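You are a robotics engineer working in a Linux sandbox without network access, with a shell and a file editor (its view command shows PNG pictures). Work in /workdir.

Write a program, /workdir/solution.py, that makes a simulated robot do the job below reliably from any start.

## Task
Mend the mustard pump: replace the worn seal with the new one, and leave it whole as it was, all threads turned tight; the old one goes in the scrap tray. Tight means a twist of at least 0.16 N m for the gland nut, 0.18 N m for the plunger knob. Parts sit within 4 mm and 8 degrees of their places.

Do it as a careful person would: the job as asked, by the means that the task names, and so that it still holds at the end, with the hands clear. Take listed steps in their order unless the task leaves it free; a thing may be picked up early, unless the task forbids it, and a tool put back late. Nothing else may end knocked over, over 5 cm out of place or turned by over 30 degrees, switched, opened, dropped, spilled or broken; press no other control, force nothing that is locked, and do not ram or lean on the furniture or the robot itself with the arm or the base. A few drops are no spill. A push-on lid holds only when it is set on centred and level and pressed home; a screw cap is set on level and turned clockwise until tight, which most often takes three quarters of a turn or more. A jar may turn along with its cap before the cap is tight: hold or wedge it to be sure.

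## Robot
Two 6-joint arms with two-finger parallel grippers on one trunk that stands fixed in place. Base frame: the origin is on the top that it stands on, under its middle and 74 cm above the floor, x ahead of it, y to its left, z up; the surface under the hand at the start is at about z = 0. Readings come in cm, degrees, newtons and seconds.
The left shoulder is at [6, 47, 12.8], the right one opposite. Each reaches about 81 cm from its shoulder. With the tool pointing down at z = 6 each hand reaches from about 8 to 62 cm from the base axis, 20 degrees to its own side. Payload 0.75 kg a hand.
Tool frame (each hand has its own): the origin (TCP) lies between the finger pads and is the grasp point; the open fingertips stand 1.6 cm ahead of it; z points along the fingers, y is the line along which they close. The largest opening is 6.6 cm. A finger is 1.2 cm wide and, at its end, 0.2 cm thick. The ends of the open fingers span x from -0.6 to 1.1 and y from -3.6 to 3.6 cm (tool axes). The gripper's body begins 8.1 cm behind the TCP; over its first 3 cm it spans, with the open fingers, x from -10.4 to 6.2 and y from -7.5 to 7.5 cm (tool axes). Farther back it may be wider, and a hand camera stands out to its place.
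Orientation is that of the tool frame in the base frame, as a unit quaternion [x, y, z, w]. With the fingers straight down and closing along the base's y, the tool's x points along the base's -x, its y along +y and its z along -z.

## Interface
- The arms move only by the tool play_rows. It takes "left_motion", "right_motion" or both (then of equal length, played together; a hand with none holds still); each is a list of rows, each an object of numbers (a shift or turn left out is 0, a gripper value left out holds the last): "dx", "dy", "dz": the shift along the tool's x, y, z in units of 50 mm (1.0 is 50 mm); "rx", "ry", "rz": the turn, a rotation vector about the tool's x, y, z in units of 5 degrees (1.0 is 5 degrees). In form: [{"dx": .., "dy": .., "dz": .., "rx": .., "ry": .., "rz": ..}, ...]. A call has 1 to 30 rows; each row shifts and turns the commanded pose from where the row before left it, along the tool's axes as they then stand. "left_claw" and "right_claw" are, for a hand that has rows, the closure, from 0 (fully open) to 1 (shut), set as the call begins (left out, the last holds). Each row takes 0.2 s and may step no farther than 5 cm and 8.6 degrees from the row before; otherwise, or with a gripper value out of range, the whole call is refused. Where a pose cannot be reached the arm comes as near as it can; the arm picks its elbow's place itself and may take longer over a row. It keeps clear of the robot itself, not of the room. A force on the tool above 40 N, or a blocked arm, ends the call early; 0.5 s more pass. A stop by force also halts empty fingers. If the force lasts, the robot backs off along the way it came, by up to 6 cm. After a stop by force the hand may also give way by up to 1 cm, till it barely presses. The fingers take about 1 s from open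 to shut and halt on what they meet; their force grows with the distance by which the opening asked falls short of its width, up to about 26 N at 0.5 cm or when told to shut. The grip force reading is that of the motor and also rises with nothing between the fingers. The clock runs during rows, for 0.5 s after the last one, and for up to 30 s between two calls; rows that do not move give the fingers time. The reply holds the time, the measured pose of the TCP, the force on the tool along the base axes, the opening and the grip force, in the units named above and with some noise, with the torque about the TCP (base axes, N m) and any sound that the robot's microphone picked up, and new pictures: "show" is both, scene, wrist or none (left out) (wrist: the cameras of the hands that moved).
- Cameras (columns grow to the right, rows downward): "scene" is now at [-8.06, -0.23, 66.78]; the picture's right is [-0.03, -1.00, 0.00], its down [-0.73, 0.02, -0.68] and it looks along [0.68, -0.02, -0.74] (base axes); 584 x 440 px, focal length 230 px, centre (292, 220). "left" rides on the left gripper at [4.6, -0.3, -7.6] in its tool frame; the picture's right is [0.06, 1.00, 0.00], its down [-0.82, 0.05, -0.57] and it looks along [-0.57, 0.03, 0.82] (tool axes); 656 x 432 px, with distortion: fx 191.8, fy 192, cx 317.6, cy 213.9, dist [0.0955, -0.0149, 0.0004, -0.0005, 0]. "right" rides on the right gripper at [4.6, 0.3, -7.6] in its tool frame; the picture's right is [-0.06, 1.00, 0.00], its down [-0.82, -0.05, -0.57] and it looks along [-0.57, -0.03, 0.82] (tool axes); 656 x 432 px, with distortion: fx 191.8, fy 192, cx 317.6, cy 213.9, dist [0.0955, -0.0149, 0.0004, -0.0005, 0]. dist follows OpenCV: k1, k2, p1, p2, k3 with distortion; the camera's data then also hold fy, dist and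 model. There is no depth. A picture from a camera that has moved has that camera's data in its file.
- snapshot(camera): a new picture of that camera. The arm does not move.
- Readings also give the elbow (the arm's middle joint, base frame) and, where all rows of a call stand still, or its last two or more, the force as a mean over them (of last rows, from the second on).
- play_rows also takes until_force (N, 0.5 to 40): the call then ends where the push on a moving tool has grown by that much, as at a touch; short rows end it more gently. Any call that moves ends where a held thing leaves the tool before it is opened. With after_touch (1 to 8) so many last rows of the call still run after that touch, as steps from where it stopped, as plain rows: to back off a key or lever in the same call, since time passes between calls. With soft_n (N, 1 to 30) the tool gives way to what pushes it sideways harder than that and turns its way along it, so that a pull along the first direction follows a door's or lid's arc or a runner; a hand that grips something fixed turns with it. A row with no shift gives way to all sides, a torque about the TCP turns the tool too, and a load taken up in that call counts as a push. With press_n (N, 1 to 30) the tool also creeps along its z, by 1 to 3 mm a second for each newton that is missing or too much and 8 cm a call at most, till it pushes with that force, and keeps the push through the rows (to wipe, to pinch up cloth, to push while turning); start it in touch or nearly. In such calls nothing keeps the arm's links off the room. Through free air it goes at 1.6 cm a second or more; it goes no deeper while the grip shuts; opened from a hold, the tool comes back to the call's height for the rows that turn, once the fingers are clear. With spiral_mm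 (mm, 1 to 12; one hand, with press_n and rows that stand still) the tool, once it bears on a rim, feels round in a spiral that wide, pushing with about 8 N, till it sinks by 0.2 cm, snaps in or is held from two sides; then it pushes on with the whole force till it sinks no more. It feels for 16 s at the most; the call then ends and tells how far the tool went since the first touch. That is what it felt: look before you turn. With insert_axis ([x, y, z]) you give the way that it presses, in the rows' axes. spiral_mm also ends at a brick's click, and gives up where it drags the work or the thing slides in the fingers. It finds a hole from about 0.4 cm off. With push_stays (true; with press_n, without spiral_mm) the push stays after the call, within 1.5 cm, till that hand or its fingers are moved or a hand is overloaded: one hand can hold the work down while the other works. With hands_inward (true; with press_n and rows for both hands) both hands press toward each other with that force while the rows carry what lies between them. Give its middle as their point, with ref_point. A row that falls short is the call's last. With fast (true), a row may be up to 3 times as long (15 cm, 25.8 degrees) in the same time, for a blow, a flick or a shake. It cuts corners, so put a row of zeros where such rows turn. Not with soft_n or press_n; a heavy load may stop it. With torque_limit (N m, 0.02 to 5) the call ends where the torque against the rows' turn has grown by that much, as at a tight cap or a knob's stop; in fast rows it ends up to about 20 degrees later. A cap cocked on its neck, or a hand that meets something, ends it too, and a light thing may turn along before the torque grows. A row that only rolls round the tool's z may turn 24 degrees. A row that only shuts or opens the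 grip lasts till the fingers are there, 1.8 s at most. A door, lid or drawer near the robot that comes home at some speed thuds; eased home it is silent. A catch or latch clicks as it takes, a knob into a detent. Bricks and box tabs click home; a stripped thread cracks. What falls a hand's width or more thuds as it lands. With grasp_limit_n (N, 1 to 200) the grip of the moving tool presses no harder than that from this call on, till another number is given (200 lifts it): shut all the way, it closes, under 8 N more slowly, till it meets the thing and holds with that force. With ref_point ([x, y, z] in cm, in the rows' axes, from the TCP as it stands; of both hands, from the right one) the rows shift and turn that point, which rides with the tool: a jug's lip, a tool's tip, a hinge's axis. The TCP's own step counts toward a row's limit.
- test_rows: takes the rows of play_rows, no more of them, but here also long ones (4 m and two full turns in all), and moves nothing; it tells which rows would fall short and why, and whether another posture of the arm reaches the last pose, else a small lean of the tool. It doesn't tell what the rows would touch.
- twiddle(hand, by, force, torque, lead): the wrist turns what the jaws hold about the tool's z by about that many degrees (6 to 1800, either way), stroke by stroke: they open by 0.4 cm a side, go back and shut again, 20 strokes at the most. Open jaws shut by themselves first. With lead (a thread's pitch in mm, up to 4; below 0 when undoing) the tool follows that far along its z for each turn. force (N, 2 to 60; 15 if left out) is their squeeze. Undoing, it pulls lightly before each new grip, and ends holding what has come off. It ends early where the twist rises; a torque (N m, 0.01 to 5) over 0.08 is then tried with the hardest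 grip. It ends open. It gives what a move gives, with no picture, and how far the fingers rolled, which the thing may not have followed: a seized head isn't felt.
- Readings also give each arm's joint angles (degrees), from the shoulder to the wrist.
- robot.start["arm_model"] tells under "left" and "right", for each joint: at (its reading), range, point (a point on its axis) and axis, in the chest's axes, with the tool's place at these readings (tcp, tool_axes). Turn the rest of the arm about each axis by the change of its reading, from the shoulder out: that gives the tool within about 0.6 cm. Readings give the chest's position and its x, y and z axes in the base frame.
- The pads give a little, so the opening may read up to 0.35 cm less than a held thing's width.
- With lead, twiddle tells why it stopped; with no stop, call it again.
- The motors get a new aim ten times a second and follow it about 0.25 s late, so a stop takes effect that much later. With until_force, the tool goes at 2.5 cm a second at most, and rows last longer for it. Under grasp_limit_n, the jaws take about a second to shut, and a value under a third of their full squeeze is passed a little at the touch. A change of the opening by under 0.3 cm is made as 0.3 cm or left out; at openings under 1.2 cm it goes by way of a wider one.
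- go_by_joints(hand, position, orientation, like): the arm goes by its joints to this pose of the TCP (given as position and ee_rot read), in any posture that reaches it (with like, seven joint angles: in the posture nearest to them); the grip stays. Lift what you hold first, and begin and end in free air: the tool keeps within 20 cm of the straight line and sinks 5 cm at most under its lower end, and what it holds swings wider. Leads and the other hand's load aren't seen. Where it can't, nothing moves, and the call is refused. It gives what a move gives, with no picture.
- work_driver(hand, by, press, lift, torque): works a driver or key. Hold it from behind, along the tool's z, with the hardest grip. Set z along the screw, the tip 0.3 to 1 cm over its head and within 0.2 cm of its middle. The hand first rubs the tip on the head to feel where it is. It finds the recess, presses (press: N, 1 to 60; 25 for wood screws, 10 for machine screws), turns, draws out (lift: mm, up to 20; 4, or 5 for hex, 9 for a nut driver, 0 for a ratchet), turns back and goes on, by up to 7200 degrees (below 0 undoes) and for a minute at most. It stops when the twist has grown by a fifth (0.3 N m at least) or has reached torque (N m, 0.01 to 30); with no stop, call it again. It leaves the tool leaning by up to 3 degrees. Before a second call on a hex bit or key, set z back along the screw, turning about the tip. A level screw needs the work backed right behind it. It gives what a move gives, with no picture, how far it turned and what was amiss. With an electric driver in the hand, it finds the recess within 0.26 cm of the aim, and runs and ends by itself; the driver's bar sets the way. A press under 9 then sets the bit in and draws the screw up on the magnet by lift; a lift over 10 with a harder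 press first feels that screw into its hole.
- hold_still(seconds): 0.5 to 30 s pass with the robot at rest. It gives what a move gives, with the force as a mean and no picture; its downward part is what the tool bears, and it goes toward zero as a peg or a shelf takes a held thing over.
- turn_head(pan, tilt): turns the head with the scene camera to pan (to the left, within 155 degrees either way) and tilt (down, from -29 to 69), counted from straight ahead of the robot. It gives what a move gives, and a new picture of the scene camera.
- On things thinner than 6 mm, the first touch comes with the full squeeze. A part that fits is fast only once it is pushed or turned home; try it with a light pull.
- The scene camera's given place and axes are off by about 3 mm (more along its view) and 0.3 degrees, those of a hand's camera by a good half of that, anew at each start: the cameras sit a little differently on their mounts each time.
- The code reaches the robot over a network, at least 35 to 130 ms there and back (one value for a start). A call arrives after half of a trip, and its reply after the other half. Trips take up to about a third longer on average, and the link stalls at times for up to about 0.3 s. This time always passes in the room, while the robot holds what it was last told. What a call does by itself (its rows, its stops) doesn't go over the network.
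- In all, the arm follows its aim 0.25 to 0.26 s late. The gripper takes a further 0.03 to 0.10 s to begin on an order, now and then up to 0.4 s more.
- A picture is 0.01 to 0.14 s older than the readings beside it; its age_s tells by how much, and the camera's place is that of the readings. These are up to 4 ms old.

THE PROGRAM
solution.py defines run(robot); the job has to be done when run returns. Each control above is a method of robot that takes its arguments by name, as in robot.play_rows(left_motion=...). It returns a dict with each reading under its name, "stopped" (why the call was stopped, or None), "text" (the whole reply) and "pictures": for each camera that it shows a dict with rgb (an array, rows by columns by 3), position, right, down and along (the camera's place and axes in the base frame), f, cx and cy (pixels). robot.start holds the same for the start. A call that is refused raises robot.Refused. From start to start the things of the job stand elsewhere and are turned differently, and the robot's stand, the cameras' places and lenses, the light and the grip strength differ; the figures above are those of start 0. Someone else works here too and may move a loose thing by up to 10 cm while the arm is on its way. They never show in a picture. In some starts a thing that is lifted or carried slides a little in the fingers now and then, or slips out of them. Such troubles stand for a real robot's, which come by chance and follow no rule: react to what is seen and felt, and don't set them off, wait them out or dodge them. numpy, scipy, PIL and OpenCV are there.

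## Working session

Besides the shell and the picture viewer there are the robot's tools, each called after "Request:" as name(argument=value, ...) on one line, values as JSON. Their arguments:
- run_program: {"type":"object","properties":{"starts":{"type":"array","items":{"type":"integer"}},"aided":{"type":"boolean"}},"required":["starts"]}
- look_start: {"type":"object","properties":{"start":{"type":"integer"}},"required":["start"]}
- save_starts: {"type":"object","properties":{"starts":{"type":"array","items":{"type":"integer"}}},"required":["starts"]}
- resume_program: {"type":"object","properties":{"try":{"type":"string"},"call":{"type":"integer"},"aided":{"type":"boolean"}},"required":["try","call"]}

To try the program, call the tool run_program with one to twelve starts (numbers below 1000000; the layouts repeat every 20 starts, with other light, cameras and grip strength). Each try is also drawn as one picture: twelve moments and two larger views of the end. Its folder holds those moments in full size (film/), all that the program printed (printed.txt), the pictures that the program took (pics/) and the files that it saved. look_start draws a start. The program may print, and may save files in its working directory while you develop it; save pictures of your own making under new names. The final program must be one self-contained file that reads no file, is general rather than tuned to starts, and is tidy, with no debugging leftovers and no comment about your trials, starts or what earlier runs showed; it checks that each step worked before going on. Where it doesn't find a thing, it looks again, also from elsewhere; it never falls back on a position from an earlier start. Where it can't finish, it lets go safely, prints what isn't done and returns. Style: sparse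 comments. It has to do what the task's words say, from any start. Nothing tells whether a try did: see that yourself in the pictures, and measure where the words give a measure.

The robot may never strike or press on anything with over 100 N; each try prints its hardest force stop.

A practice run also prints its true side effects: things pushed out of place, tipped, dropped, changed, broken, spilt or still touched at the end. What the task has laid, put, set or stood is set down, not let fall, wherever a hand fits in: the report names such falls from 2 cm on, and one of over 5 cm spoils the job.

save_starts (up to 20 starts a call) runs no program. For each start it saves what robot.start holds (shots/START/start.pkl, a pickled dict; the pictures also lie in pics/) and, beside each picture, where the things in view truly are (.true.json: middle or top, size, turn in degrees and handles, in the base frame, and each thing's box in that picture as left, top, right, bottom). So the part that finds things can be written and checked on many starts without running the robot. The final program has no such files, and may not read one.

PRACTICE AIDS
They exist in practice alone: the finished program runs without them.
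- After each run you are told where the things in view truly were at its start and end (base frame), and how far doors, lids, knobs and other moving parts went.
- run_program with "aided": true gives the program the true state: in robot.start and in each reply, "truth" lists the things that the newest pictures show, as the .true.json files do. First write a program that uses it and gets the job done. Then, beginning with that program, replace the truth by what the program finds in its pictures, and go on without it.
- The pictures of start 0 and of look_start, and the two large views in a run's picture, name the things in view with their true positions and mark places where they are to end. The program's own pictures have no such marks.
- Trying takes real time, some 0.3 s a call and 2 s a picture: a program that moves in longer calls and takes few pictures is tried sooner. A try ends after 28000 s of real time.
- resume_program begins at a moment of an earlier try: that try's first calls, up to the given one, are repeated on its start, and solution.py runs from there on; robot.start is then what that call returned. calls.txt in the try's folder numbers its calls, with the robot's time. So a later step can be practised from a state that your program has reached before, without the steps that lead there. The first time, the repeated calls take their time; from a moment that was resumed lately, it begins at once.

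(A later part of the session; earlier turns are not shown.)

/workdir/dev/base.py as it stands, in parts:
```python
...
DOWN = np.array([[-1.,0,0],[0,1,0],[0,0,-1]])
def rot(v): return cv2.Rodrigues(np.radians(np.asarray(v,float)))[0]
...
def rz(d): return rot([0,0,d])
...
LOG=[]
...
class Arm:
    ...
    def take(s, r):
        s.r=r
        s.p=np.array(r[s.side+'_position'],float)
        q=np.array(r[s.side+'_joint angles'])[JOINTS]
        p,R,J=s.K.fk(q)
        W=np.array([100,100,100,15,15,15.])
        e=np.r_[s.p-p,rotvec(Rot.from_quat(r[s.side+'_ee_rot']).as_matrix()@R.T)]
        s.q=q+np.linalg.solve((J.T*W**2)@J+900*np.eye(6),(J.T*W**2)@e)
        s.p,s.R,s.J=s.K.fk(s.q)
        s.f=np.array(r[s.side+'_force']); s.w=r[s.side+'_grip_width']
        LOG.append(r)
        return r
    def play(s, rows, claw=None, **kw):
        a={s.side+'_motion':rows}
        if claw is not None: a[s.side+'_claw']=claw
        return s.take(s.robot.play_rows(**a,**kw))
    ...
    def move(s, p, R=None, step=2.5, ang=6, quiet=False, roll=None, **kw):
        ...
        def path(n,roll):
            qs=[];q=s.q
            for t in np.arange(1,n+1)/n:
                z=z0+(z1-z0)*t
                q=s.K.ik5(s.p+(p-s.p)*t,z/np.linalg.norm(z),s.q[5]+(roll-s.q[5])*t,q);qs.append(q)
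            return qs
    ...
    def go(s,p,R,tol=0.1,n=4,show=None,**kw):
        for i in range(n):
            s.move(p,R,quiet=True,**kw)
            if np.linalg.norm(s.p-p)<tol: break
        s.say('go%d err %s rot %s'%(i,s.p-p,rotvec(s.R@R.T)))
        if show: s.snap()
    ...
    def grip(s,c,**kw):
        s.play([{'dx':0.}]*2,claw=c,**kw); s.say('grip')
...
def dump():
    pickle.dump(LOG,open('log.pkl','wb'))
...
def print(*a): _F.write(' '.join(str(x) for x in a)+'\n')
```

View /tmp/m.png

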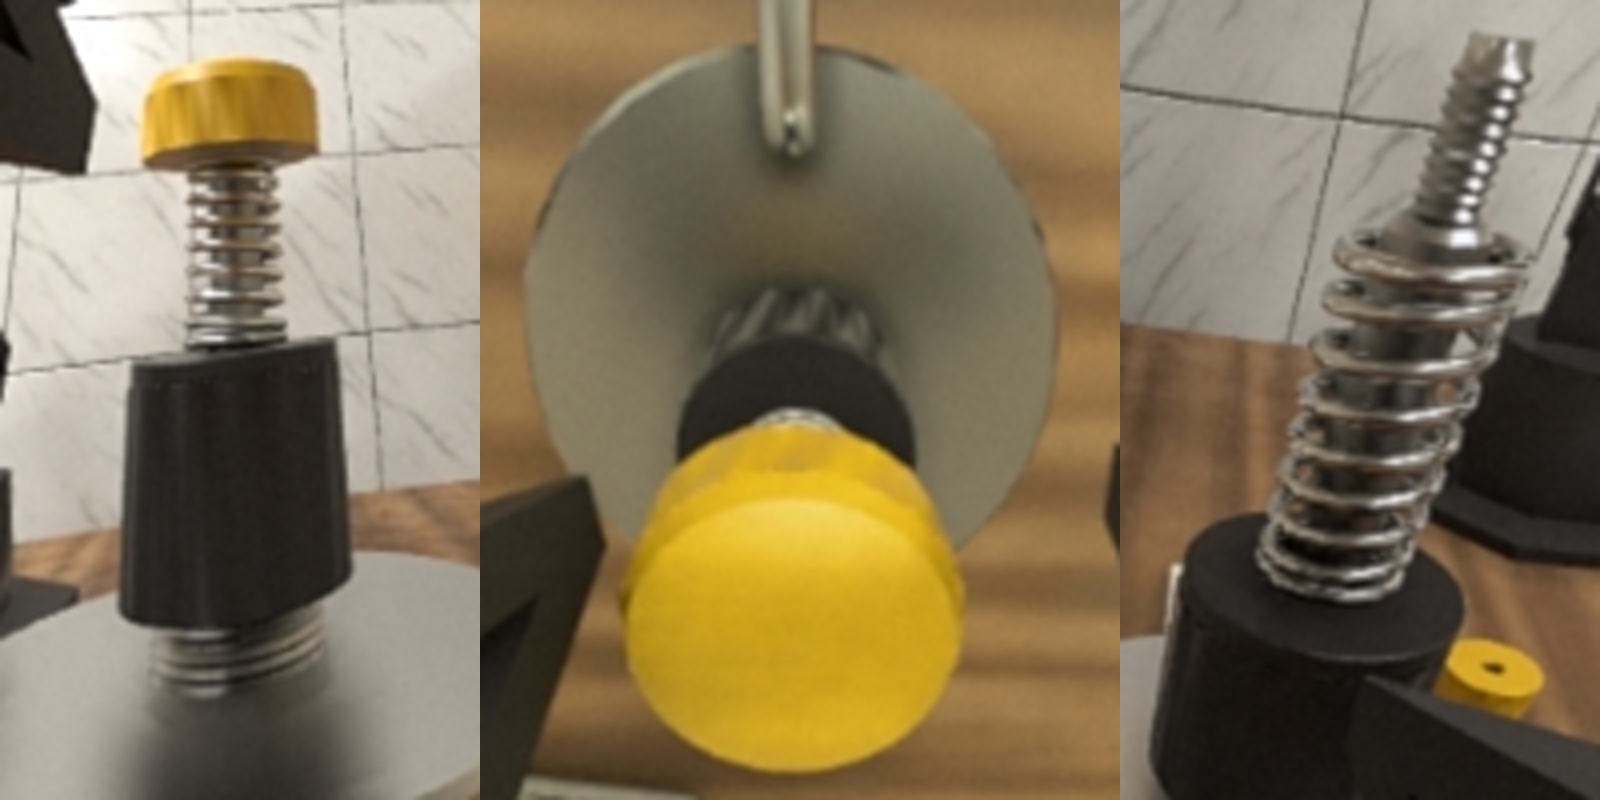

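```bash
cd /workdir && cat > dev/fit.py <<'E'
import numpy as np, cv2
from scipy.ndimage import map_coordinates
UP=np.array([0.,0,1])
def unit(v): return v/np.linalg.norm(v,axis=-1,keepdims=True)
def ortho(M):
    u,_,v=np.linalg.svd(M); return u@v
class View:
    def __init__(s,pic,R=None,t=None):
        s.pic=pic; s.rgb=pic['rgb'].astype(np.float32)
        s.R=ortho(np.stack([pic['right'],pic['down'],pic['along']],1)) if R is None else R
        s.t=np.array(pic['position'],float) if t is None else t
        s.K=np.array([[pic['f'],0,pic['cx']],[0,pic.get('fy',pic['f']),pic['cy']],[0,0,1.]])
        s.dist=np.array(pic.get('dist',[0.]*5),float)
        s.h,s.w=s.rgb.shape[:2]
        s.free=np.ones((s.h,s.w),np.uint8); s.cache={}
    def project(s,P):
        Q=(np.asarray(P,float)-s.t)@s.R
        z=np.maximum(Q[...,2],.5); x,y=Q[...,0]/z,Q[...,1]/z
        k1,k2,p1,p2,_=s.dist; r2=np.minimum(x*x+y*y,4.5); g=1+k1*r2+k2*r2*r2
        x,y=x*g+2*p1*x*y+p2*(r2+2*x*x),y*g+p1*(r2+2*y*y)+2*p2*x*y
        return np.stack([s.K[0,0]*x+s.K[0,2],s.K[1,1]*y+s.K[1,2]],-1)
    def rays(s,uv):
        n=cv2.undistortPointsIter(np.asarray(uv,float).reshape(-1,1,2),s.K,s.dist,None,None,(3,30,1e-6))[:,0]
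        return unit(np.c_[n,np.ones(len(n))])@s.R.T
    def channel(s,name):
        if name not in s.cache:
            im=cv2.GaussianBlur(s.rgb,(0,0),0.6); r,g,b=im[...,0],im[...,1],im[...,2]; l=(r+g+b)/3
            s.cache[name]={'yellow':lambda:(np.minimum(r,g)-b)/200,'grey':lambda:(b-r)/(l+30),'dark':lambda:-l/200,'light':lambda:l/200,
                           'blue':lambda:(b-r)/200}[name]()
        return s.cache[name]
def basis(a,toward):
    e=unit(toward-a*(a@toward)); return np.stack([e,np.cross(a,e),a],1)
def hidden(P,eye,solids):
    """P, eye in the part's frame; solids: (r, z0, z1)"""
    out=np.zeros(len(P),bool); D=eye-P
    t0=-(P[:,:2]*D[:,:2]).sum(1)/((D[:,:2]**2).sum(1)+1e-9)
    for r,z0,z1 in solids:
        ta,tb=(z0-P[:,2])/D[:,2],(z1-P[:,2])/D[:,2]
        lo,hi=np.maximum(np.minimum(ta,tb),0),np.minimum(np.maximum(ta,tb),1)
        t=np.clip(t0,lo,np.maximum(hi,lo))
        out|=(hi>lo)&(np.linalg.norm(P[:,:2]+t[:,None]*D[:,:2],axis=1)<r)
    return out
def outline(edge,eye,view_f):
    kind,r,z=edge[:3]; d=eye[0]; lim=np.arccos(min(r/d,1))
    if kind=='side':
        n=max(2,int(abs(z[1]-z[0])*3)) if lim>.3 else 0
        zz=np.tile(np.linspace(z[0],z[1],n+2)[1:-1],2); th=np.repeat([lim,-lim],n)
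        T=np.tile(UP,(2*n,1))
    else:
        n=int(np.clip(2*np.pi*r*view_f/np.hypot(d,eye[2]-z)/3.5,16,120))
        th=(np.arange(n)+.5)/n*2*np.pi-np.pi
        th=th[{'far':np.abs(th)>lim,'near':np.abs(th)<lim,'all':np.abs(th)<4}[kind]]
        zz=th*0+z; T=np.stack([-np.sin(th),np.cos(th),th*0],1)
    N=np.stack([np.cos(th),np.sin(th),th*0],1)
    return N*r+zz[:,None]*UP,T,N
class Fit: pass
def samples(view,parts,c,a,lifts,others=()):
    B=basis(a,view.t-c); eye=(view.t-c)@B; out=[]
    for i,(part,h) in enumerate(zip(parts,lifts)):
        rest=[(r+.15,z0+k-.1,z1+k+.1) for j,(p,k) in enumerate(zip(parts,lifts)) if j!=i and k>=h for r,z0,z1 in p['solids']]
        own=[(r-.06,z0+h+.03,z1+h-.03) for r,z0,z1 in part['solids']]
        for j,edge in enumerate(part['edges']):
            P,T,N=outline(edge,eye-h*UP,view.K[0,0]); P=P+h*UP
            if not len(P): continue
            W=c+P@B.T; uv=view.project(W)
            t=unit(view.project(W+.01*T@B.T)-uv); n=np.stack([t[:,1],-t[:,0]],1)
            n*=np.sign(((view.project(W+.01*N@B.T)-uv)*n).sum(1))[:,None]
            ok=~hidden(P,eye,rest+own)&(uv[:,0]>4)&(uv[:,0]<view.w-5)&(uv[:,1]>4)&(uv[:,1]<view.h-5)
            for p2,c2,a2 in others:
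                B2=basis(a2,view.t-c2); ok&=~hidden((W-c2)@B2,(view.t-c2)@B2,[(r+.2,z0-.15,z1+.15) for r,z0,z1 in p2['solids']])
            k=np.flatnonzero(ok); k=k[view.free[uv[k,1].round().astype(int),uv[k,0].round().astype(int)]>0]
            if len(k): out.append(dict(part=i,edge=j,ch=edge[3],P=P[k]-h*UP,N=N[k],uv=uv[k],n=n[k]))
    return B,out
def slope(view,ch,uv,n,t):
    """fall of the channel along the outward normal, at offsets t"""
    im=view.channel(ch); tan=n[:,::-1]*[1,-1]
    def at(o):
        v=0
        for w in (-1,0,1):
            q=uv[:,None]+n[:,None]*(t+o)[None,:,None]+tan[:,None]*w
            v=v+map_coordinates(im,[q[...,1],q[...,0]],order=1,mode='nearest')
        return v/3
    return at(-.9)-at(.9)
MIN_STEP={'yellow':.05,'grey':.05,'dark':.04,'light':.04,'blue':.04}
def find_edges(view,g,reach):
    t=np.arange(-reach,reach+.01,.5); G=slope(view,g['ch'],g['uv'],g['n'],t)
    peak=(G[:,1:-1]>=G[:,:-2])&(G[:,1:-1]>G[:,2:])
    S=np.where(peak,G[:,1:-1]*(1-.5*(t[1:-1]/reach)**2),0); k=S.argmax(1)+1; i=np.arange(len(k))
    l,m,r=G[i,k-1],G[i,k],G[i,k+1]
    g['off']=t[k]+.5*np.clip(.5*(l-r)/np.minimum(l-2*m+r,-1e-6),-1,1)
    g['w']=np.where(S.max(1)>0,np.clip(m/MIN_STEP[g['ch']]-.6,0,1),0); g['m']=m
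def best_shift(view,groups,reach):
    d=np.arange(-reach,reach+1); score=np.zeros((len(d),len(d)))
    for g in groups:
        im=cv2.GaussianBlur(view.channel(g['ch']),(0,0),1.5); gy,gx=np.gradient(im)
        x=np.clip(g['uv'][:,0].round().astype(int)[:,None,None]+d[None,None,:],0,view.w-1)
        y=np.clip(g['uv'][:,1].round().astype(int)[:,None,None]+d[None,:,None],0,view.h-1)
        v=-(gx[y,x]*g['n'][:,0,None,None]+gy[y,x]*g['n'][:,1,None,None])
        score+=(np.clip(v/MIN_STEP[g['ch']],-.3,1)*view.free[y,x]).sum(0)
    iy,ix=np.unravel_index(score.argmax(),score.shape)
    return np.array([d[ix],d[iy]],float)
def fit(view,parts,c,a,lifts,sig_c=1.,sig_a=5.,sig_lift=None,pivot=None,search=0,others=(),reaches=(6,4,2.5,2,2)):
    """pose of coaxial parts; c is the axis point from which the lifts count"""
    m=len(parts); lifts=np.array(lifts,float); pivot=lifts.mean() if pivot is None else pivot
    sig=np.r_[np.ones(3)*sig_c,[np.radians(sig_a)]*2,np.zeros(m) if sig_lift is None else sig_lift]+1e-5
    B0=basis(a,view.t-c); mid=c+pivot*a; x=np.zeros(5+m)
    def pose(x):
        b=unit(a+B0[:,:2]@x[3:5]); return mid+x[:3]-pivot*b,b,lifts+x[5:]
    for reach in ((0,) if search else ())+tuple(reaches):
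        B,groups=samples(view,parts,*pose(x),others)
        if not groups: return None
        if reach:
            for g in groups: find_edges(view,g,reach)
        else:
            for i in range(m):
                mine=[g for g in groups if g['part']==i]
                if mine: shift=best_shift(view,mine,search)
                for g in mine: g['off']=g['n']@shift; g['w']=np.ones(len(g['n']))
        P,uv,n,off,w=(np.concatenate([g[k] for g in groups]) for k in ('P','uv','n','off','w'))
        idx=np.concatenate([[g['part']]*len(g['n']) for g in groups])
        def res(x):
            c1,a1,h=pose(x)
            return ((view.project(c1+(P+h[idx,None]*UP)@basis(a1,B[:,0]).T)-uv)*n).sum(1)-off
        for _ in range(3):
            r=res(x); J=np.stack([(res(x+1e-4*e)-r)/1e-4 for e in np.eye(len(x))],1)
            k=w/(1+(r/(max(reach,2)/4 if reach else 8))**2)/(.8 if reach else 6)**2
            H=(J.T*k)@J+np.diag(sig**-2.); x=x-np.linalg.solve(H,(J.T*k)@r+x/sig**2)
    f=Fit(); f.c,f.a,f.lifts=pose(x); r=res(x); good=(w>.3)&(np.abs(r)<1)
    f.share=np.array([good[idx==i].mean() if (idx==i).any() else 0 for i in range(m)]); f.count=np.bincount(idx[good],minlength=m)
    f.rms=np.sqrt((r[good]**2).mean()) if good.any() else 9; f.cov=np.linalg.inv(H); f.groups=groups; f.B=B; f.r=r; f.good=good
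    return f
def draw(view,fits,box=None,s=3):
    im=cv2.resize(view.pic['rgb'][...,::-1],None,fx=s,fy=s,interpolation=cv2.INTER_CUBIC)
    cs,_=cv2.findContours(cv2.resize(view.free,None,fx=s,fy=s,interpolation=0),cv2.RETR_LIST,cv2.CHAIN_APPROX_NONE); cv2.drawContours(im,cs,-1,(255,0,255),1)
    for f in fits:
        if f is None: continue
        uv=np.concatenate([g['uv'] for g in f.groups])
        for (u,v),ok in zip(uv,f.good): cv2.circle(im,(int((u+.5)*s),int((v+.5)*s)),1,(0,255,0) if ok else (0,0,255),-1)
    if box: im=im[box[1]*s:box[3]*s,box[0]*s:box[2]*s]
    return im
def tile(ims,cols,out='/tmp/m.png'):
    h=max(i.shape[0] for i in ims);w=max(i.shape[1] for i in ims)
    ims=[cv2.copyMakeBorder(i,0,h-i.shape[0],0,w-i.shape[1],0) for i in ims]
    while len(ims)%cols: ims.append(ims[0]*0)
    cv2.imwrite(out,np.vstack([np.hstack(ims[i:i+cols]) for i in range(0,len(ims),cols)]))
LID=dict(solids=[(6,-.5,0)],edges=[('far',5.97,0,'grey')])
NUT=dict(solids=[(2.2,0,3.8)],edges=[('far',2.2,3.8,'dark'),('near',2.2,0,'dark'),('side',2.2,(0,3.8),'dark')])
KNOB=dict(solids=[(2.1,0,1.6),(1.8,1.6,2.1)],edges=[('far',1.8,2.1,'yellow'),('far',2.1,1.6,'yellow'),('near',2.1,0,'yellow'),('side',2.1,(0,1.6),'yellow')])
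E
cat > /tmp/t1.py <<'E'
import sys; sys.path.insert(0,'/workdir/dev')
from fit import *
import pickle
from scipy.spatial.transform import Rotation as Rot
np.set_printoptions(precision=2, suppress=True, linewidth=160)
ims=[]
for run,c0 in (('013_start3',[24.5,-8,0]),('003_start0',[29.5,-3,0]),('002_start0',[29.5,-3,0])):
    L=pickle.load(open(f'/workdir/runs/{run}/log.pkl','rb'))
    for i,r in enumerate(L[:62]):
        if 'right' not in r.get('pictures',{}) or i<2: continue
        v=View(r['pictures']['right'])
        f=fit(v,[LID,NUT,KNOB],np.array(c0,float),UP,[10.5,11.5,19.3],search=25,sig_lift=[0,0,0])
        if f is None: continue
        print(run,i,r['right_position'],round(r['right_joint angles'][6]),'knob',f.c+f.a*20.3,'tilt',np.degrees(f.a[:2]),f.share,f.count,round(f.rms,2))
        ims.append(draw(v,[f],(210,30,430,270),2))
tile(ims[:3]+ims[7:13]+ims[-3:],4)
E
python3 /tmp/t1.py
```

```text
013_start3 5 [24.52, -7.88, 23.82] 60 knob [25.13 -8.81 19.8 ] tilt [-0.33  3.05] [0.82 0.41 0.88] [56 16 84] 0.45
013_start3 10 [24.43, -7.92, 20.59] 60 knob [25.11 -8.66 19.8 ] tilt [-0.27  3.13] [0.88 0.33 0.79] [70 14 82] 0.44
013_start3 15 [23.5, -8.38, 21.11] 60 knob [25.27 -8.25 19.86] tilt [0.34 4.4 ] [0.7  0.39 0.64] [46 18 58] 0.47
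013_start3 21 [23.89, -8.26, 20.75] 60 knob [25.22 -8.2  19.85] tilt [0.28 4.42] [0.72 0.62 0.74] [52 28 71] 0.48
013_start3 27 [24.3, -8.06, 20.55] 59 knob [25.19 -8.01 19.92] tilt [0.08 5.04] [0.75 0.48 0.71] [60 21 72] 0.44
013_start3 33 [24.91, -8.31, 21.0] 60 knob [25.15 -8.33 19.87] tilt [-0.29  4.21] [0.84 0.41 0.71] [64 17 77] 0.44
013_start3 39 [25.03, -8.03, 20.03] 60 knob [25.19 -8.04 19.91] tilt [-0.29  4.85] [0.81 0.3  0.76] [65 13 87] 0.43
013_start3 44 [25.51, -8.17, 20.81] 60 knob [25.22 -8.23 19.9 ] tilt [-0.47  4.64] [0.86 0.36 0.75] [65 15 88] 0.43
013_start3 50 [25.8, -8.07, 20.79] 60 knob [25.24 -8.1  19.94] tilt [-0.33  4.88] [0.83 0.38 0.76] [63 15 93] 0.44
013_start3 56 [26.27, -7.8, 20.96] 60 knob [25.36 -7.85 20.01] tilt [-0.43  5.71] [0.82 0.32 0.77] [ 62  12 107] 0.45
003_start0 6 [29.56, -2.87, 24.57] 62 knob [29.6  -2.98 19.84] tilt [0.1  0.86] [0.91 0.34 0.84] [62 12 80] 0.43
003_start0 59 [29.51, -3.14, 24.12] 62 knob [29.6  -2.95 19.84] tilt [0.05 0.86] [0.85 0.3  0.85] [58 11 82] 0.4
002_start0 3 [29.77, -6.54, 30.85] 59 knob [29.5  -2.98 19.9 ] tilt [-0.42  1.24] [0.93 0.77 0.69] [54 27 45] 0.45
002_start0 4 [29.77, -6.54, 30.84] 59 knob [29.51 -2.98 19.89] tilt [-0.4   1.25] [0.93 0.86 0.72] [54 30 47] 0.47
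002_start0 5 [30.02, -6.1, 25.87] 59 knob [29.53 -2.96 19.83] tilt [-0.28  1.17] [0.94 0.68 0.73] [60 26 61] 0.48
002_start0 6 [30.03, -6.09, 23.92] 59 knob [29.51 -2.95 19.82] tilt [-0.25  1.18] [0.87 0.56 0.62] [59 22 60] 0.46
002_start0 7 [29.81, -6.43, 26.75] 104 knob [29.62 -3.   19.75] tilt [-0.42  0.61] [0.89 1.   0.64] [68 16 57] 0.45
002_start0 8 [29.78, -6.42, 26.8] 15 knob [29.44 -2.96 19.76] tilt [-0.78  1.55] [0.95 0.53 0.88] [42 20 66] 0.48
002_start0 9 [29.88, -18.23, 26.34] -39 knob [29.12 -2.62 19.42] tilt [-1.06  1.85] [0.96 0.9  0.93] [27 43 39] 0.28
002_start0 10 [29.93, -18.18, 18.72] -40 knob [29.05 -2.65 19.72] tilt [-0.73  2.22] [0.88 0.87 0.84] [28 47 38] 0.36
002_start0 11 [29.89, -18.23, 13.32] -40 knob [28.99 -2.73 19.8 ] tilt [-0.29  0.98] [0.89 0.91 0.  ] [34 50  0] 0.33
002_start0 15 [36.15, -26.95, 20.61] 33 knob [29.32 -3.27 19.7 ] tilt [2.11 1.09] [1. 0. 0.] [4 0 0] 0.37
```

View /tmp/m.png

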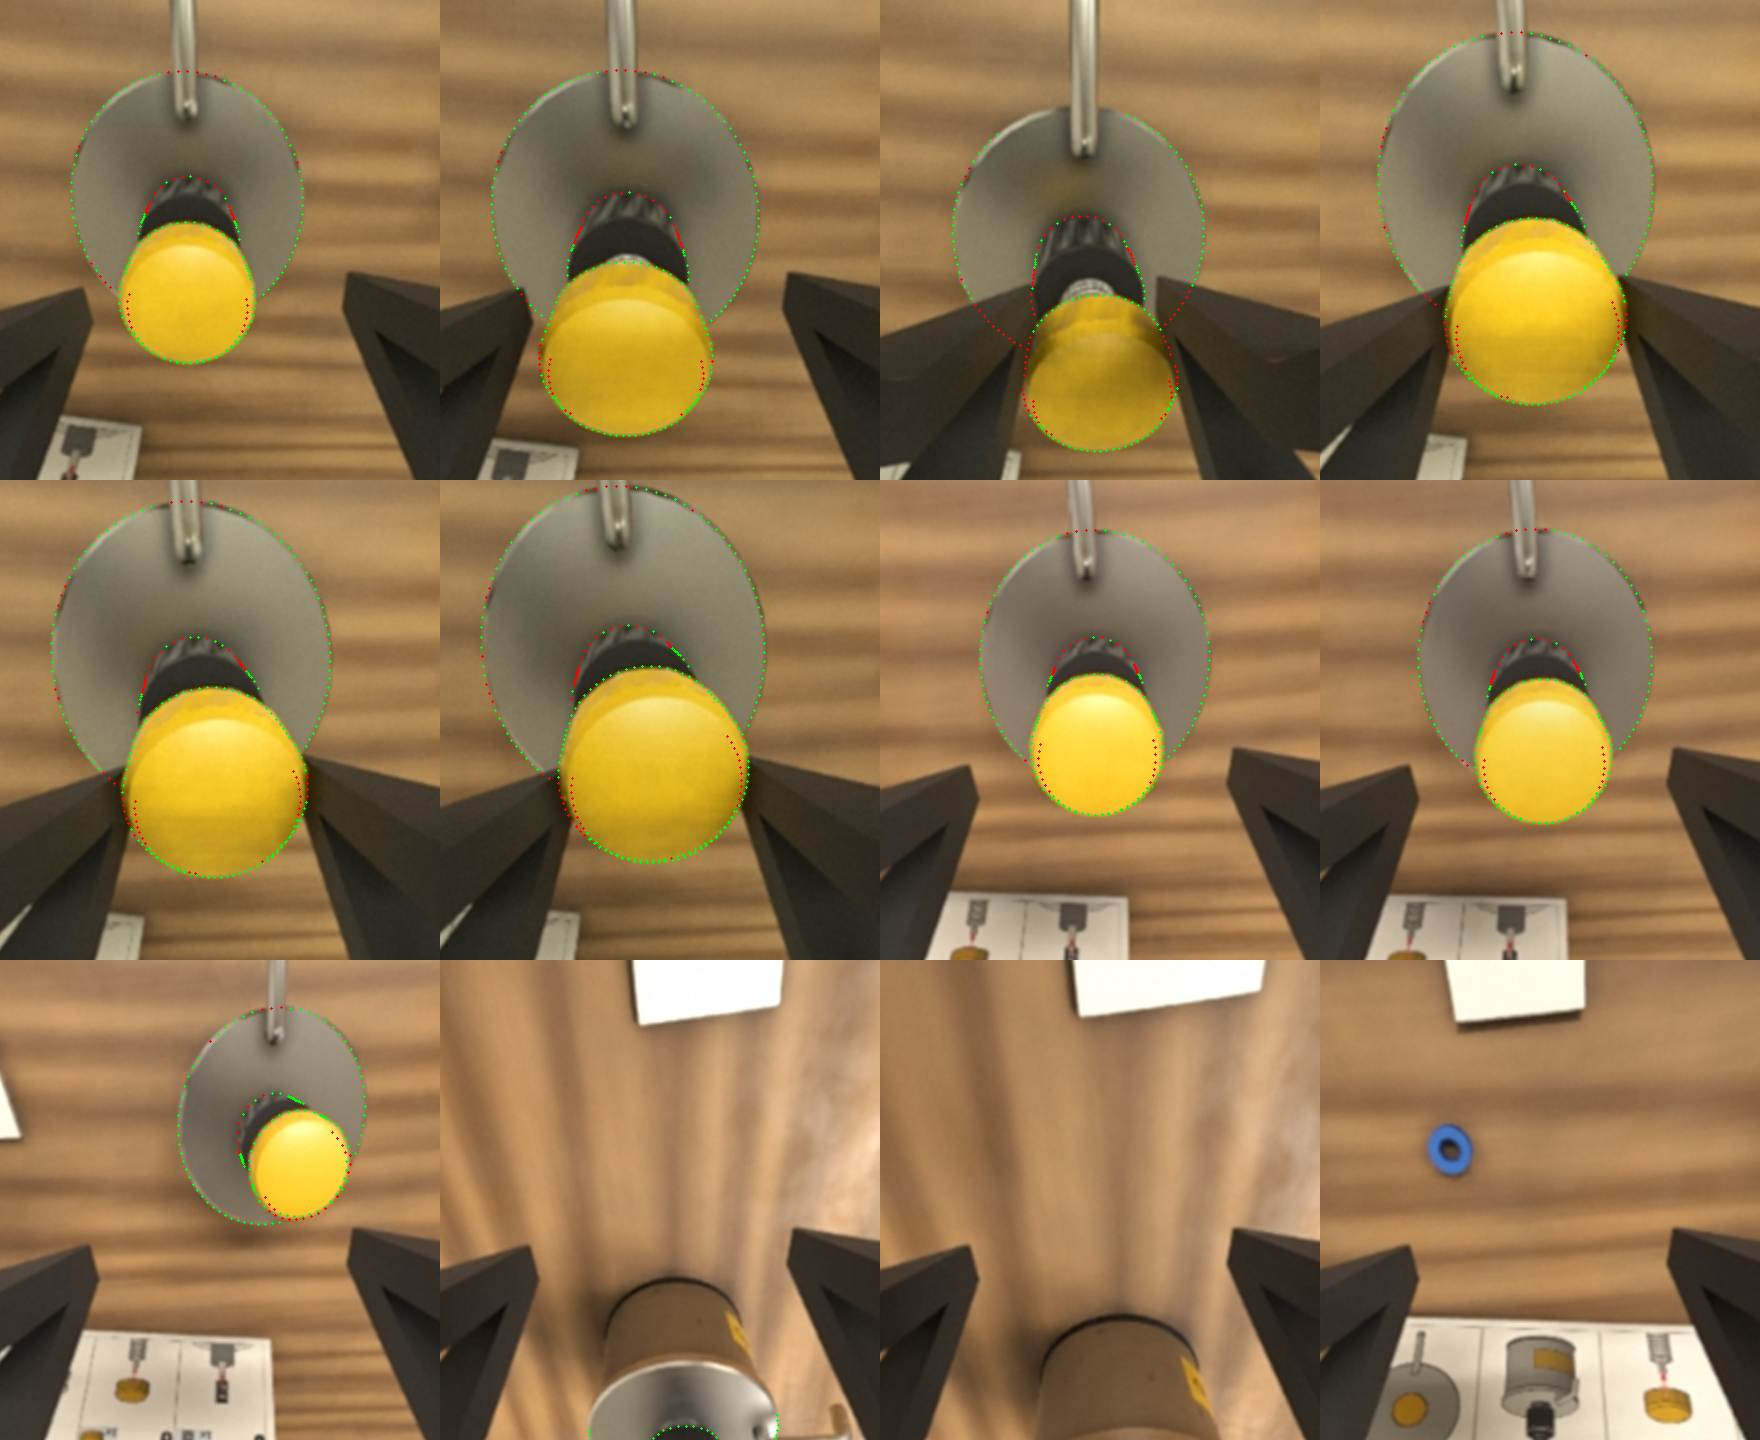

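```bash
cd /workdir && cat > dev/e8.py <<'E'
def run(robot):
    A=Arm(robot,'right');B=Arm(robot,'left')
    c=np.array(A.T('knob')['centre'])*[1,1,0]
    X,sg=(A,-1) if c[1]<0 else (B,1)
    if sg>0:
        A.move([22,-30,30],DOWN,quiet=True);B.take(LOG[-1])
    X.move(c+[0,10*sg,27],DOWN,quiet=True)
    X.go(c+[0,0,24.5],DOWN,n=2,show=1)
    for cl in (0.3,0.6,1,0):
        X.grip(cl) if cl==0 else None
    for roll in (-160,-100,-40,20,80,140,170,110,50,-10,-70,-130):
        X.move(c+[0,0,24.5],DOWN,roll=roll,show='wrist')
    for roll in (-120,0,120):
        X.move(c+[0,0,25],DOWN,roll=roll,show='wrist')
        for d in ((.3,0,0),(.6,0,0),(.3,0,0),(0,0,0),(0,.3,0),(0,0,0),(0,0,-1),(0,0,0)):
            if roll==0: X.move(c+[0,0,25]+d,DOWN,roll=roll,show='wrist')
    for t in ((8,0),(0,8),(-8,0),(0,-8)):
        X.move(c+[0,0,25],rot([*t,0])@DOWN,show='wrist')
    # beside the pump, looking at it
    for ang,d,zs in ((90,12,(24,17)),(90,20,(22,14,6)),(130,20,(14,6))):
        u=np.array([np.cos(np.radians(ang)),sg*np.sin(np.radians(ang)),0])
        R=rz(np.degrees(np.arctan2(-u[1],-u[0])))@DOWN
        for z in zs: X.move(c+u*d+[0,0,z],R,show='wrist')
    X.move(X.p+[0,0,10],X.R,quiet=True)
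    for cl in (0.35,0.6,0.7,1): X.play([{'dx':0.}]*3,claw=cl,show='wrist')
    dump()
E
cat dev/base.py dev/e8.py > solution.py
```

```text
(no output)
```

Request:
run_program(starts=[3,8,11,2], aided=true)

```text
start 3: the program ran to its end; ended at 84 s after 45 calls; force stops 0; side effects: none; picture: runs/014_start3/film.png
truly, at the start (base frame, cm): new seal middle [38.2, -7.8, 0.5], turned 36.0 degrees; return spring middle [24.5, -8.0, 17.3], turned -90.0 degrees; gland nut middle [24.5, -8.0, 13.4], turned -90.0 degrees; plunger knob middle [24.5, -8.0, 20.4], turned -90.0 degrees; scrap tray top [21.5, 20.0, 0.4], turned -90.0 degrees; mustard pump middle [22.3, -8.0, 10.4], turned -90.0 degrees; peg board middle [21.5, -32.0, 0.8], turned -90.0 degrees; leaflet middle [52.4, -36.6, 13.3], turned -104.0 degrees
truly, at the end (base frame, cm): new seal middle [38.2, -7.8, 0.5], turned 36.0 degrees; return spring middle [24.5, -8.0, 17.3], turned -90.0 degrees; gland nut middle [24.5, -8.0, 13.4], turned -90.0 degrees; plunger knob middle [24.5, -8.0, 20.4], turned -90.0 degrees; scrap tray top [21.5, 20.0, 0.4], turned -90.0 degrees; peg board middle [21.5, -32.0, 0.8], turned -90.0 degrees; mustard pump middle [22.3, -8.0, 10.4], turned -90.0 degrees; leaflet middle [52.4, -36.6, 13.3], turned -104.0 degrees

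start 8: the program ran to its end; ended at 85 s after 45 calls; force stops 0; side effects: none; picture: runs/014_start8/film.png
truly, at the start (base frame, cm): new seal middle [30.5, -16.2, 0.5], turned -64.0 degrees; return spring middle [29.5, -3.0, 17.3], turned -90.0 degrees; gland nut middle [29.5, -3.0, 13.4], turned -90.0 degrees; plunger knob middle [29.5, -3.0, 20.4], turned -90.0 degrees; scrap tray top [26.5, 25.0, 0.4], turned -90.0 degrees; mustard pump middle [27.3, -3.0, 10.4], turned -90.0 degrees; scrap tray middle [26.5, 25.0, 1.3], turned -90.0 degrees; peg board middle [26.5, -27.0, 0.8], turned -90.0 degrees
truly, at the end (base frame, cm): new seal middle [30.5, -16.2, 0.5], turned -64.0 degrees; return spring middle [29.5, -3.0, 17.3], turned -90.0 degrees; gland nut middle [29.5, -3.0, 13.4], turned -90.0 degrees; plunger knob middle [29.5, -3.0, 20.4], turned -90.0 degrees; scrap tray top [26.5, 25.0, 0.4], turned -90.0 degrees; peg board middle [26.5, -27.0, 0.8], turned -90.0 degrees; mustard pump middle [27.3, -3.0, 10.4], turned -90.0 degrees; scrap tray middle [26.5, 25.0, 1.3], turned -90.0 degrees

start 11: the program ran to its end; ended at 81 s after 45 calls; force stops 0; side effects: none; picture: runs/014_start11/film.png
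truly, at the start (base frame, cm): new seal middle [5.2, -16.3, 0.5], turned 119.0 degrees; return spring middle [29.5, -3.0, 17.3], turned -90.0 degrees; gland nut middle [29.5, -3.0, 13.4], turned -90.0 degrees; plunger knob middle [29.5, -3.0, 20.4], turned -90.0 degrees; scrap tray top [26.5, 25.0, 0.4], turned -90.0 degrees; mustard pump middle [27.3, -3.0, 10.4], turned -90.0 degrees; scrap tray middle [26.5, 25.0, 1.3], turned -90.0 degrees; peg board middle [26.5, -27.0, 0.8], turned -90.0 degrees
truly, at the end (base frame, cm): new seal middle [5.2, -16.3, 0.5], turned 119.0 degrees; return spring middle [29.5, -3.0, 17.3], turned -90.0 degrees; gland nut middle [29.5, -3.0, 13.4], turned -90.0 degrees; plunger knob middle [29.5, -3.0, 20.4], turned -90.0 degrees; scrap tray top [26.5, 25.0, 0.4], turned -90.0 degrees; peg board middle [26.5, -27.0, 0.8], turned -90.0 degrees; mustard pump middle [27.3, -3.0, 10.4], turned -90.0 degrees; scrap tray middle [26.5, 25.0, 1.3], turned -90.0 degrees

start 2: the program ran to its end; ended at 90 s after 46 calls; force stops 0; side effects: none; picture: runs/014_start2/film.png
truly, at the start (base frame, cm): new seal middle [34.2, -11.4, 0.5], turned 93.0 degrees; return spring middle [29.5, 2.0, 17.3], turned -90.0 degrees; gland nut middle [29.5, 2.0, 13.4], turned -90.0 degrees; plunger knob middle [29.5, 2.0, 20.4], turned -90.0 degrees; scrap tray top [26.5, 30.0, 0.4], turned -90.0 degrees; mustard pump middle [27.3, 2.0, 10.4], turned -90.0 degrees; scrap tray middle [26.5, 30.0, 1.3], turned -90.0 degrees; peg board middle [26.5, -22.0, 0.8], turned -90.0 degrees; leaflet middle [63.1, -29.5, 13.3], turned -85.0 degrees
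truly, at the end (base frame, cm): new seal middle [34.2, -11.4, 0.5], turned 93.0 degrees; return spring middle [29.5, 2.0, 17.3], turned -90.0 degrees; gland nut middle [29.5, 2.0, 13.4], turned -90.0 degrees; plunger knob middle [29.5, 2.0, 20.4], turned -90.0 degrees; scrap tray top [26.5, 30.0, 0.4], turned -90.0 degrees; scrap tray middle [26.5, 30.0, 1.3], turned -90.0 degrees; mustard pump middle [27.3, 2.0, 10.4], turned -90.0 degrees; peg board middle [26.5, -22.0, 0.8], turned -90.0 degrees; leaflet middle [63.1, -29.5, 13.3], turned -85.0 degrees
```

```bash
cd /workdir; ls runs | tail -5
```

```text
013_start3
014_start11
014_start2
014_start3
014_start8
```

```bash
cd /workdir && cat >> dev/fit.py <<'E'
NUT=dict(solids=[(2.2,0,3.8)],edges=[('all',2.2,3.8,'dark')])
KNOB=dict(solids=[(2.1,0,1.6),(1.8,1.6,2.1)],edges=[('rim',1.8,2.1,'yellow'),('far',2.1,1.6,'yellow'),('near',2.1,0,'yellow'),('side',2.1,(0,1.6),'yellow')])
FOOT=dict(solids=[(5.7,0,10)],edges=[('near',5.7,0,'dark')])
def finger_mask(view,p,R,w,margin=3):
    for s in (-1,1):
        P=[(x,s*(w/2+y),z) for x,y,z in FINGER]
        uv=view.project(p+np.array(P)@R.T)
        hull=cv2.convexHull(np.clip(uv,-2000,2000).round().astype(np.int32))
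        cv2.fillConvexPoly(view.free,hull,0); cv2.polylines(view.free,[hull],True,0,2*margin+1)
FINGER=[(.9,0,1.6),(.9,.2,1.6),(-.1,0,1.6),(-.6,0,-1.5),(-.6,0,-4),(-.6,0,-6),(1.1,1.7,-1.5),(1.1,3.2,-4),(1.1,4,-6)]
E
python3 - <<'E'
import re
s=open('/workdir/dev/fit.py').read()
s=s.replace("{'far':np.abs(th)>lim,","{'far':np.abs(th)>lim,'rim':np.abs(th)>1.9,")
open('/workdir/dev/fit.py','w').write(s)
E
cat > /tmp/t1.py <<'E'
import sys; sys.path.insert(0,'/workdir/dev')
from fit import *
import pickle
from scipy.spatial.transform import Rotation as Rot
np.set_printoptions(precision=2, suppress=True, linewidth=160)
ims=[]
for run,c0,side in (('014_start3',[24.5,-8,0],'right'),):
    L=pickle.load(open(f'/workdir/runs/{run}/log.pkl','rb'))
    for i,r in enumerate(L):
        if side not in r.get('pictures',{}) or i<2: continue
        v=View(r['pictures'][side]); p=np.array(r[side+'_position']); R=Rot.from_quat(r[side+'_ee_rot']).as_matrix()
        finger_mask(v,p,R,r[side+'_grip_width'])
        f=fit(v,[FOOT,LID,NUT,KNOB],np.array(c0,float)+[.5,-.5,-.4],UP,[0,10.5,11.5,19.3],search=25,pivot=15)
        if f is None: continue
        print(i,p,round(r[side+'_joint angles'][6]),'knob',f.c+f.a*20.3,'tilt',np.degrees(f.a[:2]),f.share,round(f.rms,2))
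        ims.append(draw(v,[f],None,1))
tile(ims[3:5]+ims[-11:-5]+ims[-1:],3)
E
python3 /tmp/t1.py
```

```text
5 [24.58 -7.93 24.33] 65 knob [25.16 -8.83 19.81] tilt [-0.46  3.05] [0.   0.87 0.78 0.96] 0.43
8 [24.47 -7.92 24.18] -160 knob [25.03 -8.87 19.77] tilt [-2.01  2.75] [0.   0.92 0.72 0.94] 0.45
9 [24.62 -8.09 24.59] -100 knob [25.02 -8.8  19.71] tilt [-2.07  3.66] [0.   0.89 0.5  0.95] 0.41
10 [24.49 -7.95 24.38] -40 knob [25.1  -8.77 19.83] tilt [-1.21  3.91] [0.   0.94 0.76 0.92] 0.45
11 [24.54 -7.97 24.77] 20 knob [25.13 -8.84 19.8 ] tilt [-0.86  3.61] [0.   0.91 0.76 0.91] 0.42
12 [24.59 -7.94 24.56] 80 knob [25.14 -8.87 19.8 ] tilt [-0.52  2.73] [0.   0.92 0.88 0.98] 0.44
13 [24.35 -8.05 24.53] 140 knob [25.08 -8.89 19.81] tilt [-1.31  2.41] [0.   0.89 0.82 0.86] 0.42
14 [24.58 -7.95 24.4 ] 170 knob [25.05 -8.87 19.79] tilt [-1.74  2.61] [0.   0.9  0.94 0.99] 0.48
15 [24.41 -7.93 24.62] 110 knob [25.1  -8.91 19.8 ] tilt [-0.77  2.37] [0.   0.91 0.89 0.96] 0.45
16 [24.53 -7.95 24.87] 50 knob [25.15 -8.85 19.8 ] tilt [-0.56  3.31] [0.   0.94 1.   0.99] 0.5
17 [24.6  -7.95 24.52] -10 knob [25.11 -8.78 19.79] tilt [-0.89  3.83] [0.   0.95 0.83 0.94] 0.4
18 [24.51 -8.17 24.45] -70 knob [25.07 -8.77 19.76] tilt [-1.68  4.  ] [0.   0.96 0.65 0.95] 0.47
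19 [24.4  -7.84 24.41] -130 knob [25.02 -8.87 19.77] tilt [-2.05  3.07] [0.   0.92 0.44 0.86] 0.38
20 [24.47 -7.97 25.26] -120 knob [25.04 -8.87 19.77] tilt [-2.08  3.18] [0.   0.95 0.56 0.78] 0.41
21 [24.62 -7.94 24.98] 0 knob [25.12 -8.8  19.76] tilt [-0.89  3.85] [0.   0.97 0.76 0.95] 0.41
22 [24.82 -7.63 24.52] 0 knob [25.11 -8.77 19.79] tilt [-0.88  3.79] [0.   0.97 0.69 0.96] 0.43
23 [25.17 -7.91 24.59] 0 knob [25.12 -8.84 19.78] tilt [-0.92  3.81] [0.   0.94 0.75 0.94] 0.43
24 [24.96 -7.81 24.64] 0 knob [25.08 -8.79 19.78] tilt [-0.87  3.79] [0.   0.95 0.69 0.94] 0.43
25 [24.65 -7.91 24.99] 0 knob [25.12 -8.81 19.78] tilt [-0.88  3.85] [0.   0.95 0.82 0.96] 0.43
26 [24.56 -7.67 24.74] 0 knob [25.13 -8.79 19.81] tilt [-0.91  3.82] [0.   0.96 0.69 0.96] 0.42
27 [24.53 -8.09 24.86] 0 knob [25.12 -8.81 19.79] tilt [-0.93  3.86] [0.   0.94 0.88 0.96] 0.43
28 [24.64 -8.06 23.92] 0 knob [25.11 -8.76 19.77] tilt [-0.88  3.86] [0.   0.96 0.63 1.  ] 0.38
29 [24.62 -8.02 24.69] 0 knob [25.09 -8.78 19.79] tilt [-0.89  3.86] [0.   0.94 0.83 0.95] 0.4
30 [24.38 -7.82 24.99] 120 knob [25.13 -8.93 19.78] tilt [-0.97  2.25] [0.   0.83 0.89 0.95] 0.4
31 [24.44 -8.02 25.14] 63 knob [25.12 -8.86 19.62] tilt [-0.38  3.21] [0.   0.92 0.83 0.95] 0.45
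32 [24.65 -7.94 25.  ] 62 knob [25.05 -8.86 19.7 ] tilt [-0.64  3.17] [0.   0.89 1.   0.88] 0.48
33 [24.48 -7.83 25.01] 65 knob [25.16 -8.9  19.96] tilt [-0.54  2.83] [0.   0.89 0.78 0.99] 0.43
34 [24.66 -8.01 25.09] 67 knob [25.25 -8.85 19.81] tilt [-0.32  2.91] [0.   0.9  0.71 1.  ] 0.41
35 [ 24.32 -19.82  24.17] -34 knob [24.93 -8.51 19.09] tilt [-0.55  4.34] [0.91 0.91 0.47 0.98] 0.44
36 [ 24.6  -20.01  17.  ] -35 knob [24.84 -8.16 19.27] tilt [-0.25  4.42] [0.96 0.83 0.41 0.73] 0.45
37 [ 24.65 -28.06  22.08] -45 knob [24.67 -8.25 18.67] tilt [0.25 4.92] [0.91 0.75 0.5  0.89] 0.43
38 [ 24.58 -28.06  13.78] -44 knob [24.56 -8.42 18.97] tilt [0.65 2.9 ] [0.92 0.88 0.4  0.  ] 0.37
39 [ 24.21 -28.04   5.95] -44 knob [24.18 -8.66 19.59] tilt [0.12 2.08] [1. 0. 0. 0.] 0.12
40 [ 11.8  -23.39  14.14] 26 knob [24.71 -8.39 19.66] tilt [-2.28  1.87] [1.   0.94 0.52 0.  ] 0.39
41 [ 11.61 -23.26   5.97] 27 knob [24.08 -8.   20.04] tilt [-1.78  2.37] [1. 0. 0. 0.] 0.1
43 [ 11.54 -23.58  16.27] 27 knob [25.29 -7.91 19.68] tilt [-0.65  3.86] [1.   1.   0.57 0.85] 0.43
44 [ 11.54 -23.57  16.3 ] 27 knob [25.25 -7.96 19.69] tilt [-0.74  3.65] [1.   1.   0.57 0.75] 0.43
45 [ 11.54 -23.56  16.32] 27 knob [25.25 -7.96 19.7 ] tilt [-0.76  3.62] [1.   1.   0.57 0.9 ] 0.49
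46 [ 11.53 -23.56  16.43] 27 knob [25.42 -7.74 19.75] tilt [-3.65  0.12] [0. 0. 0. 1.] 0.22
```

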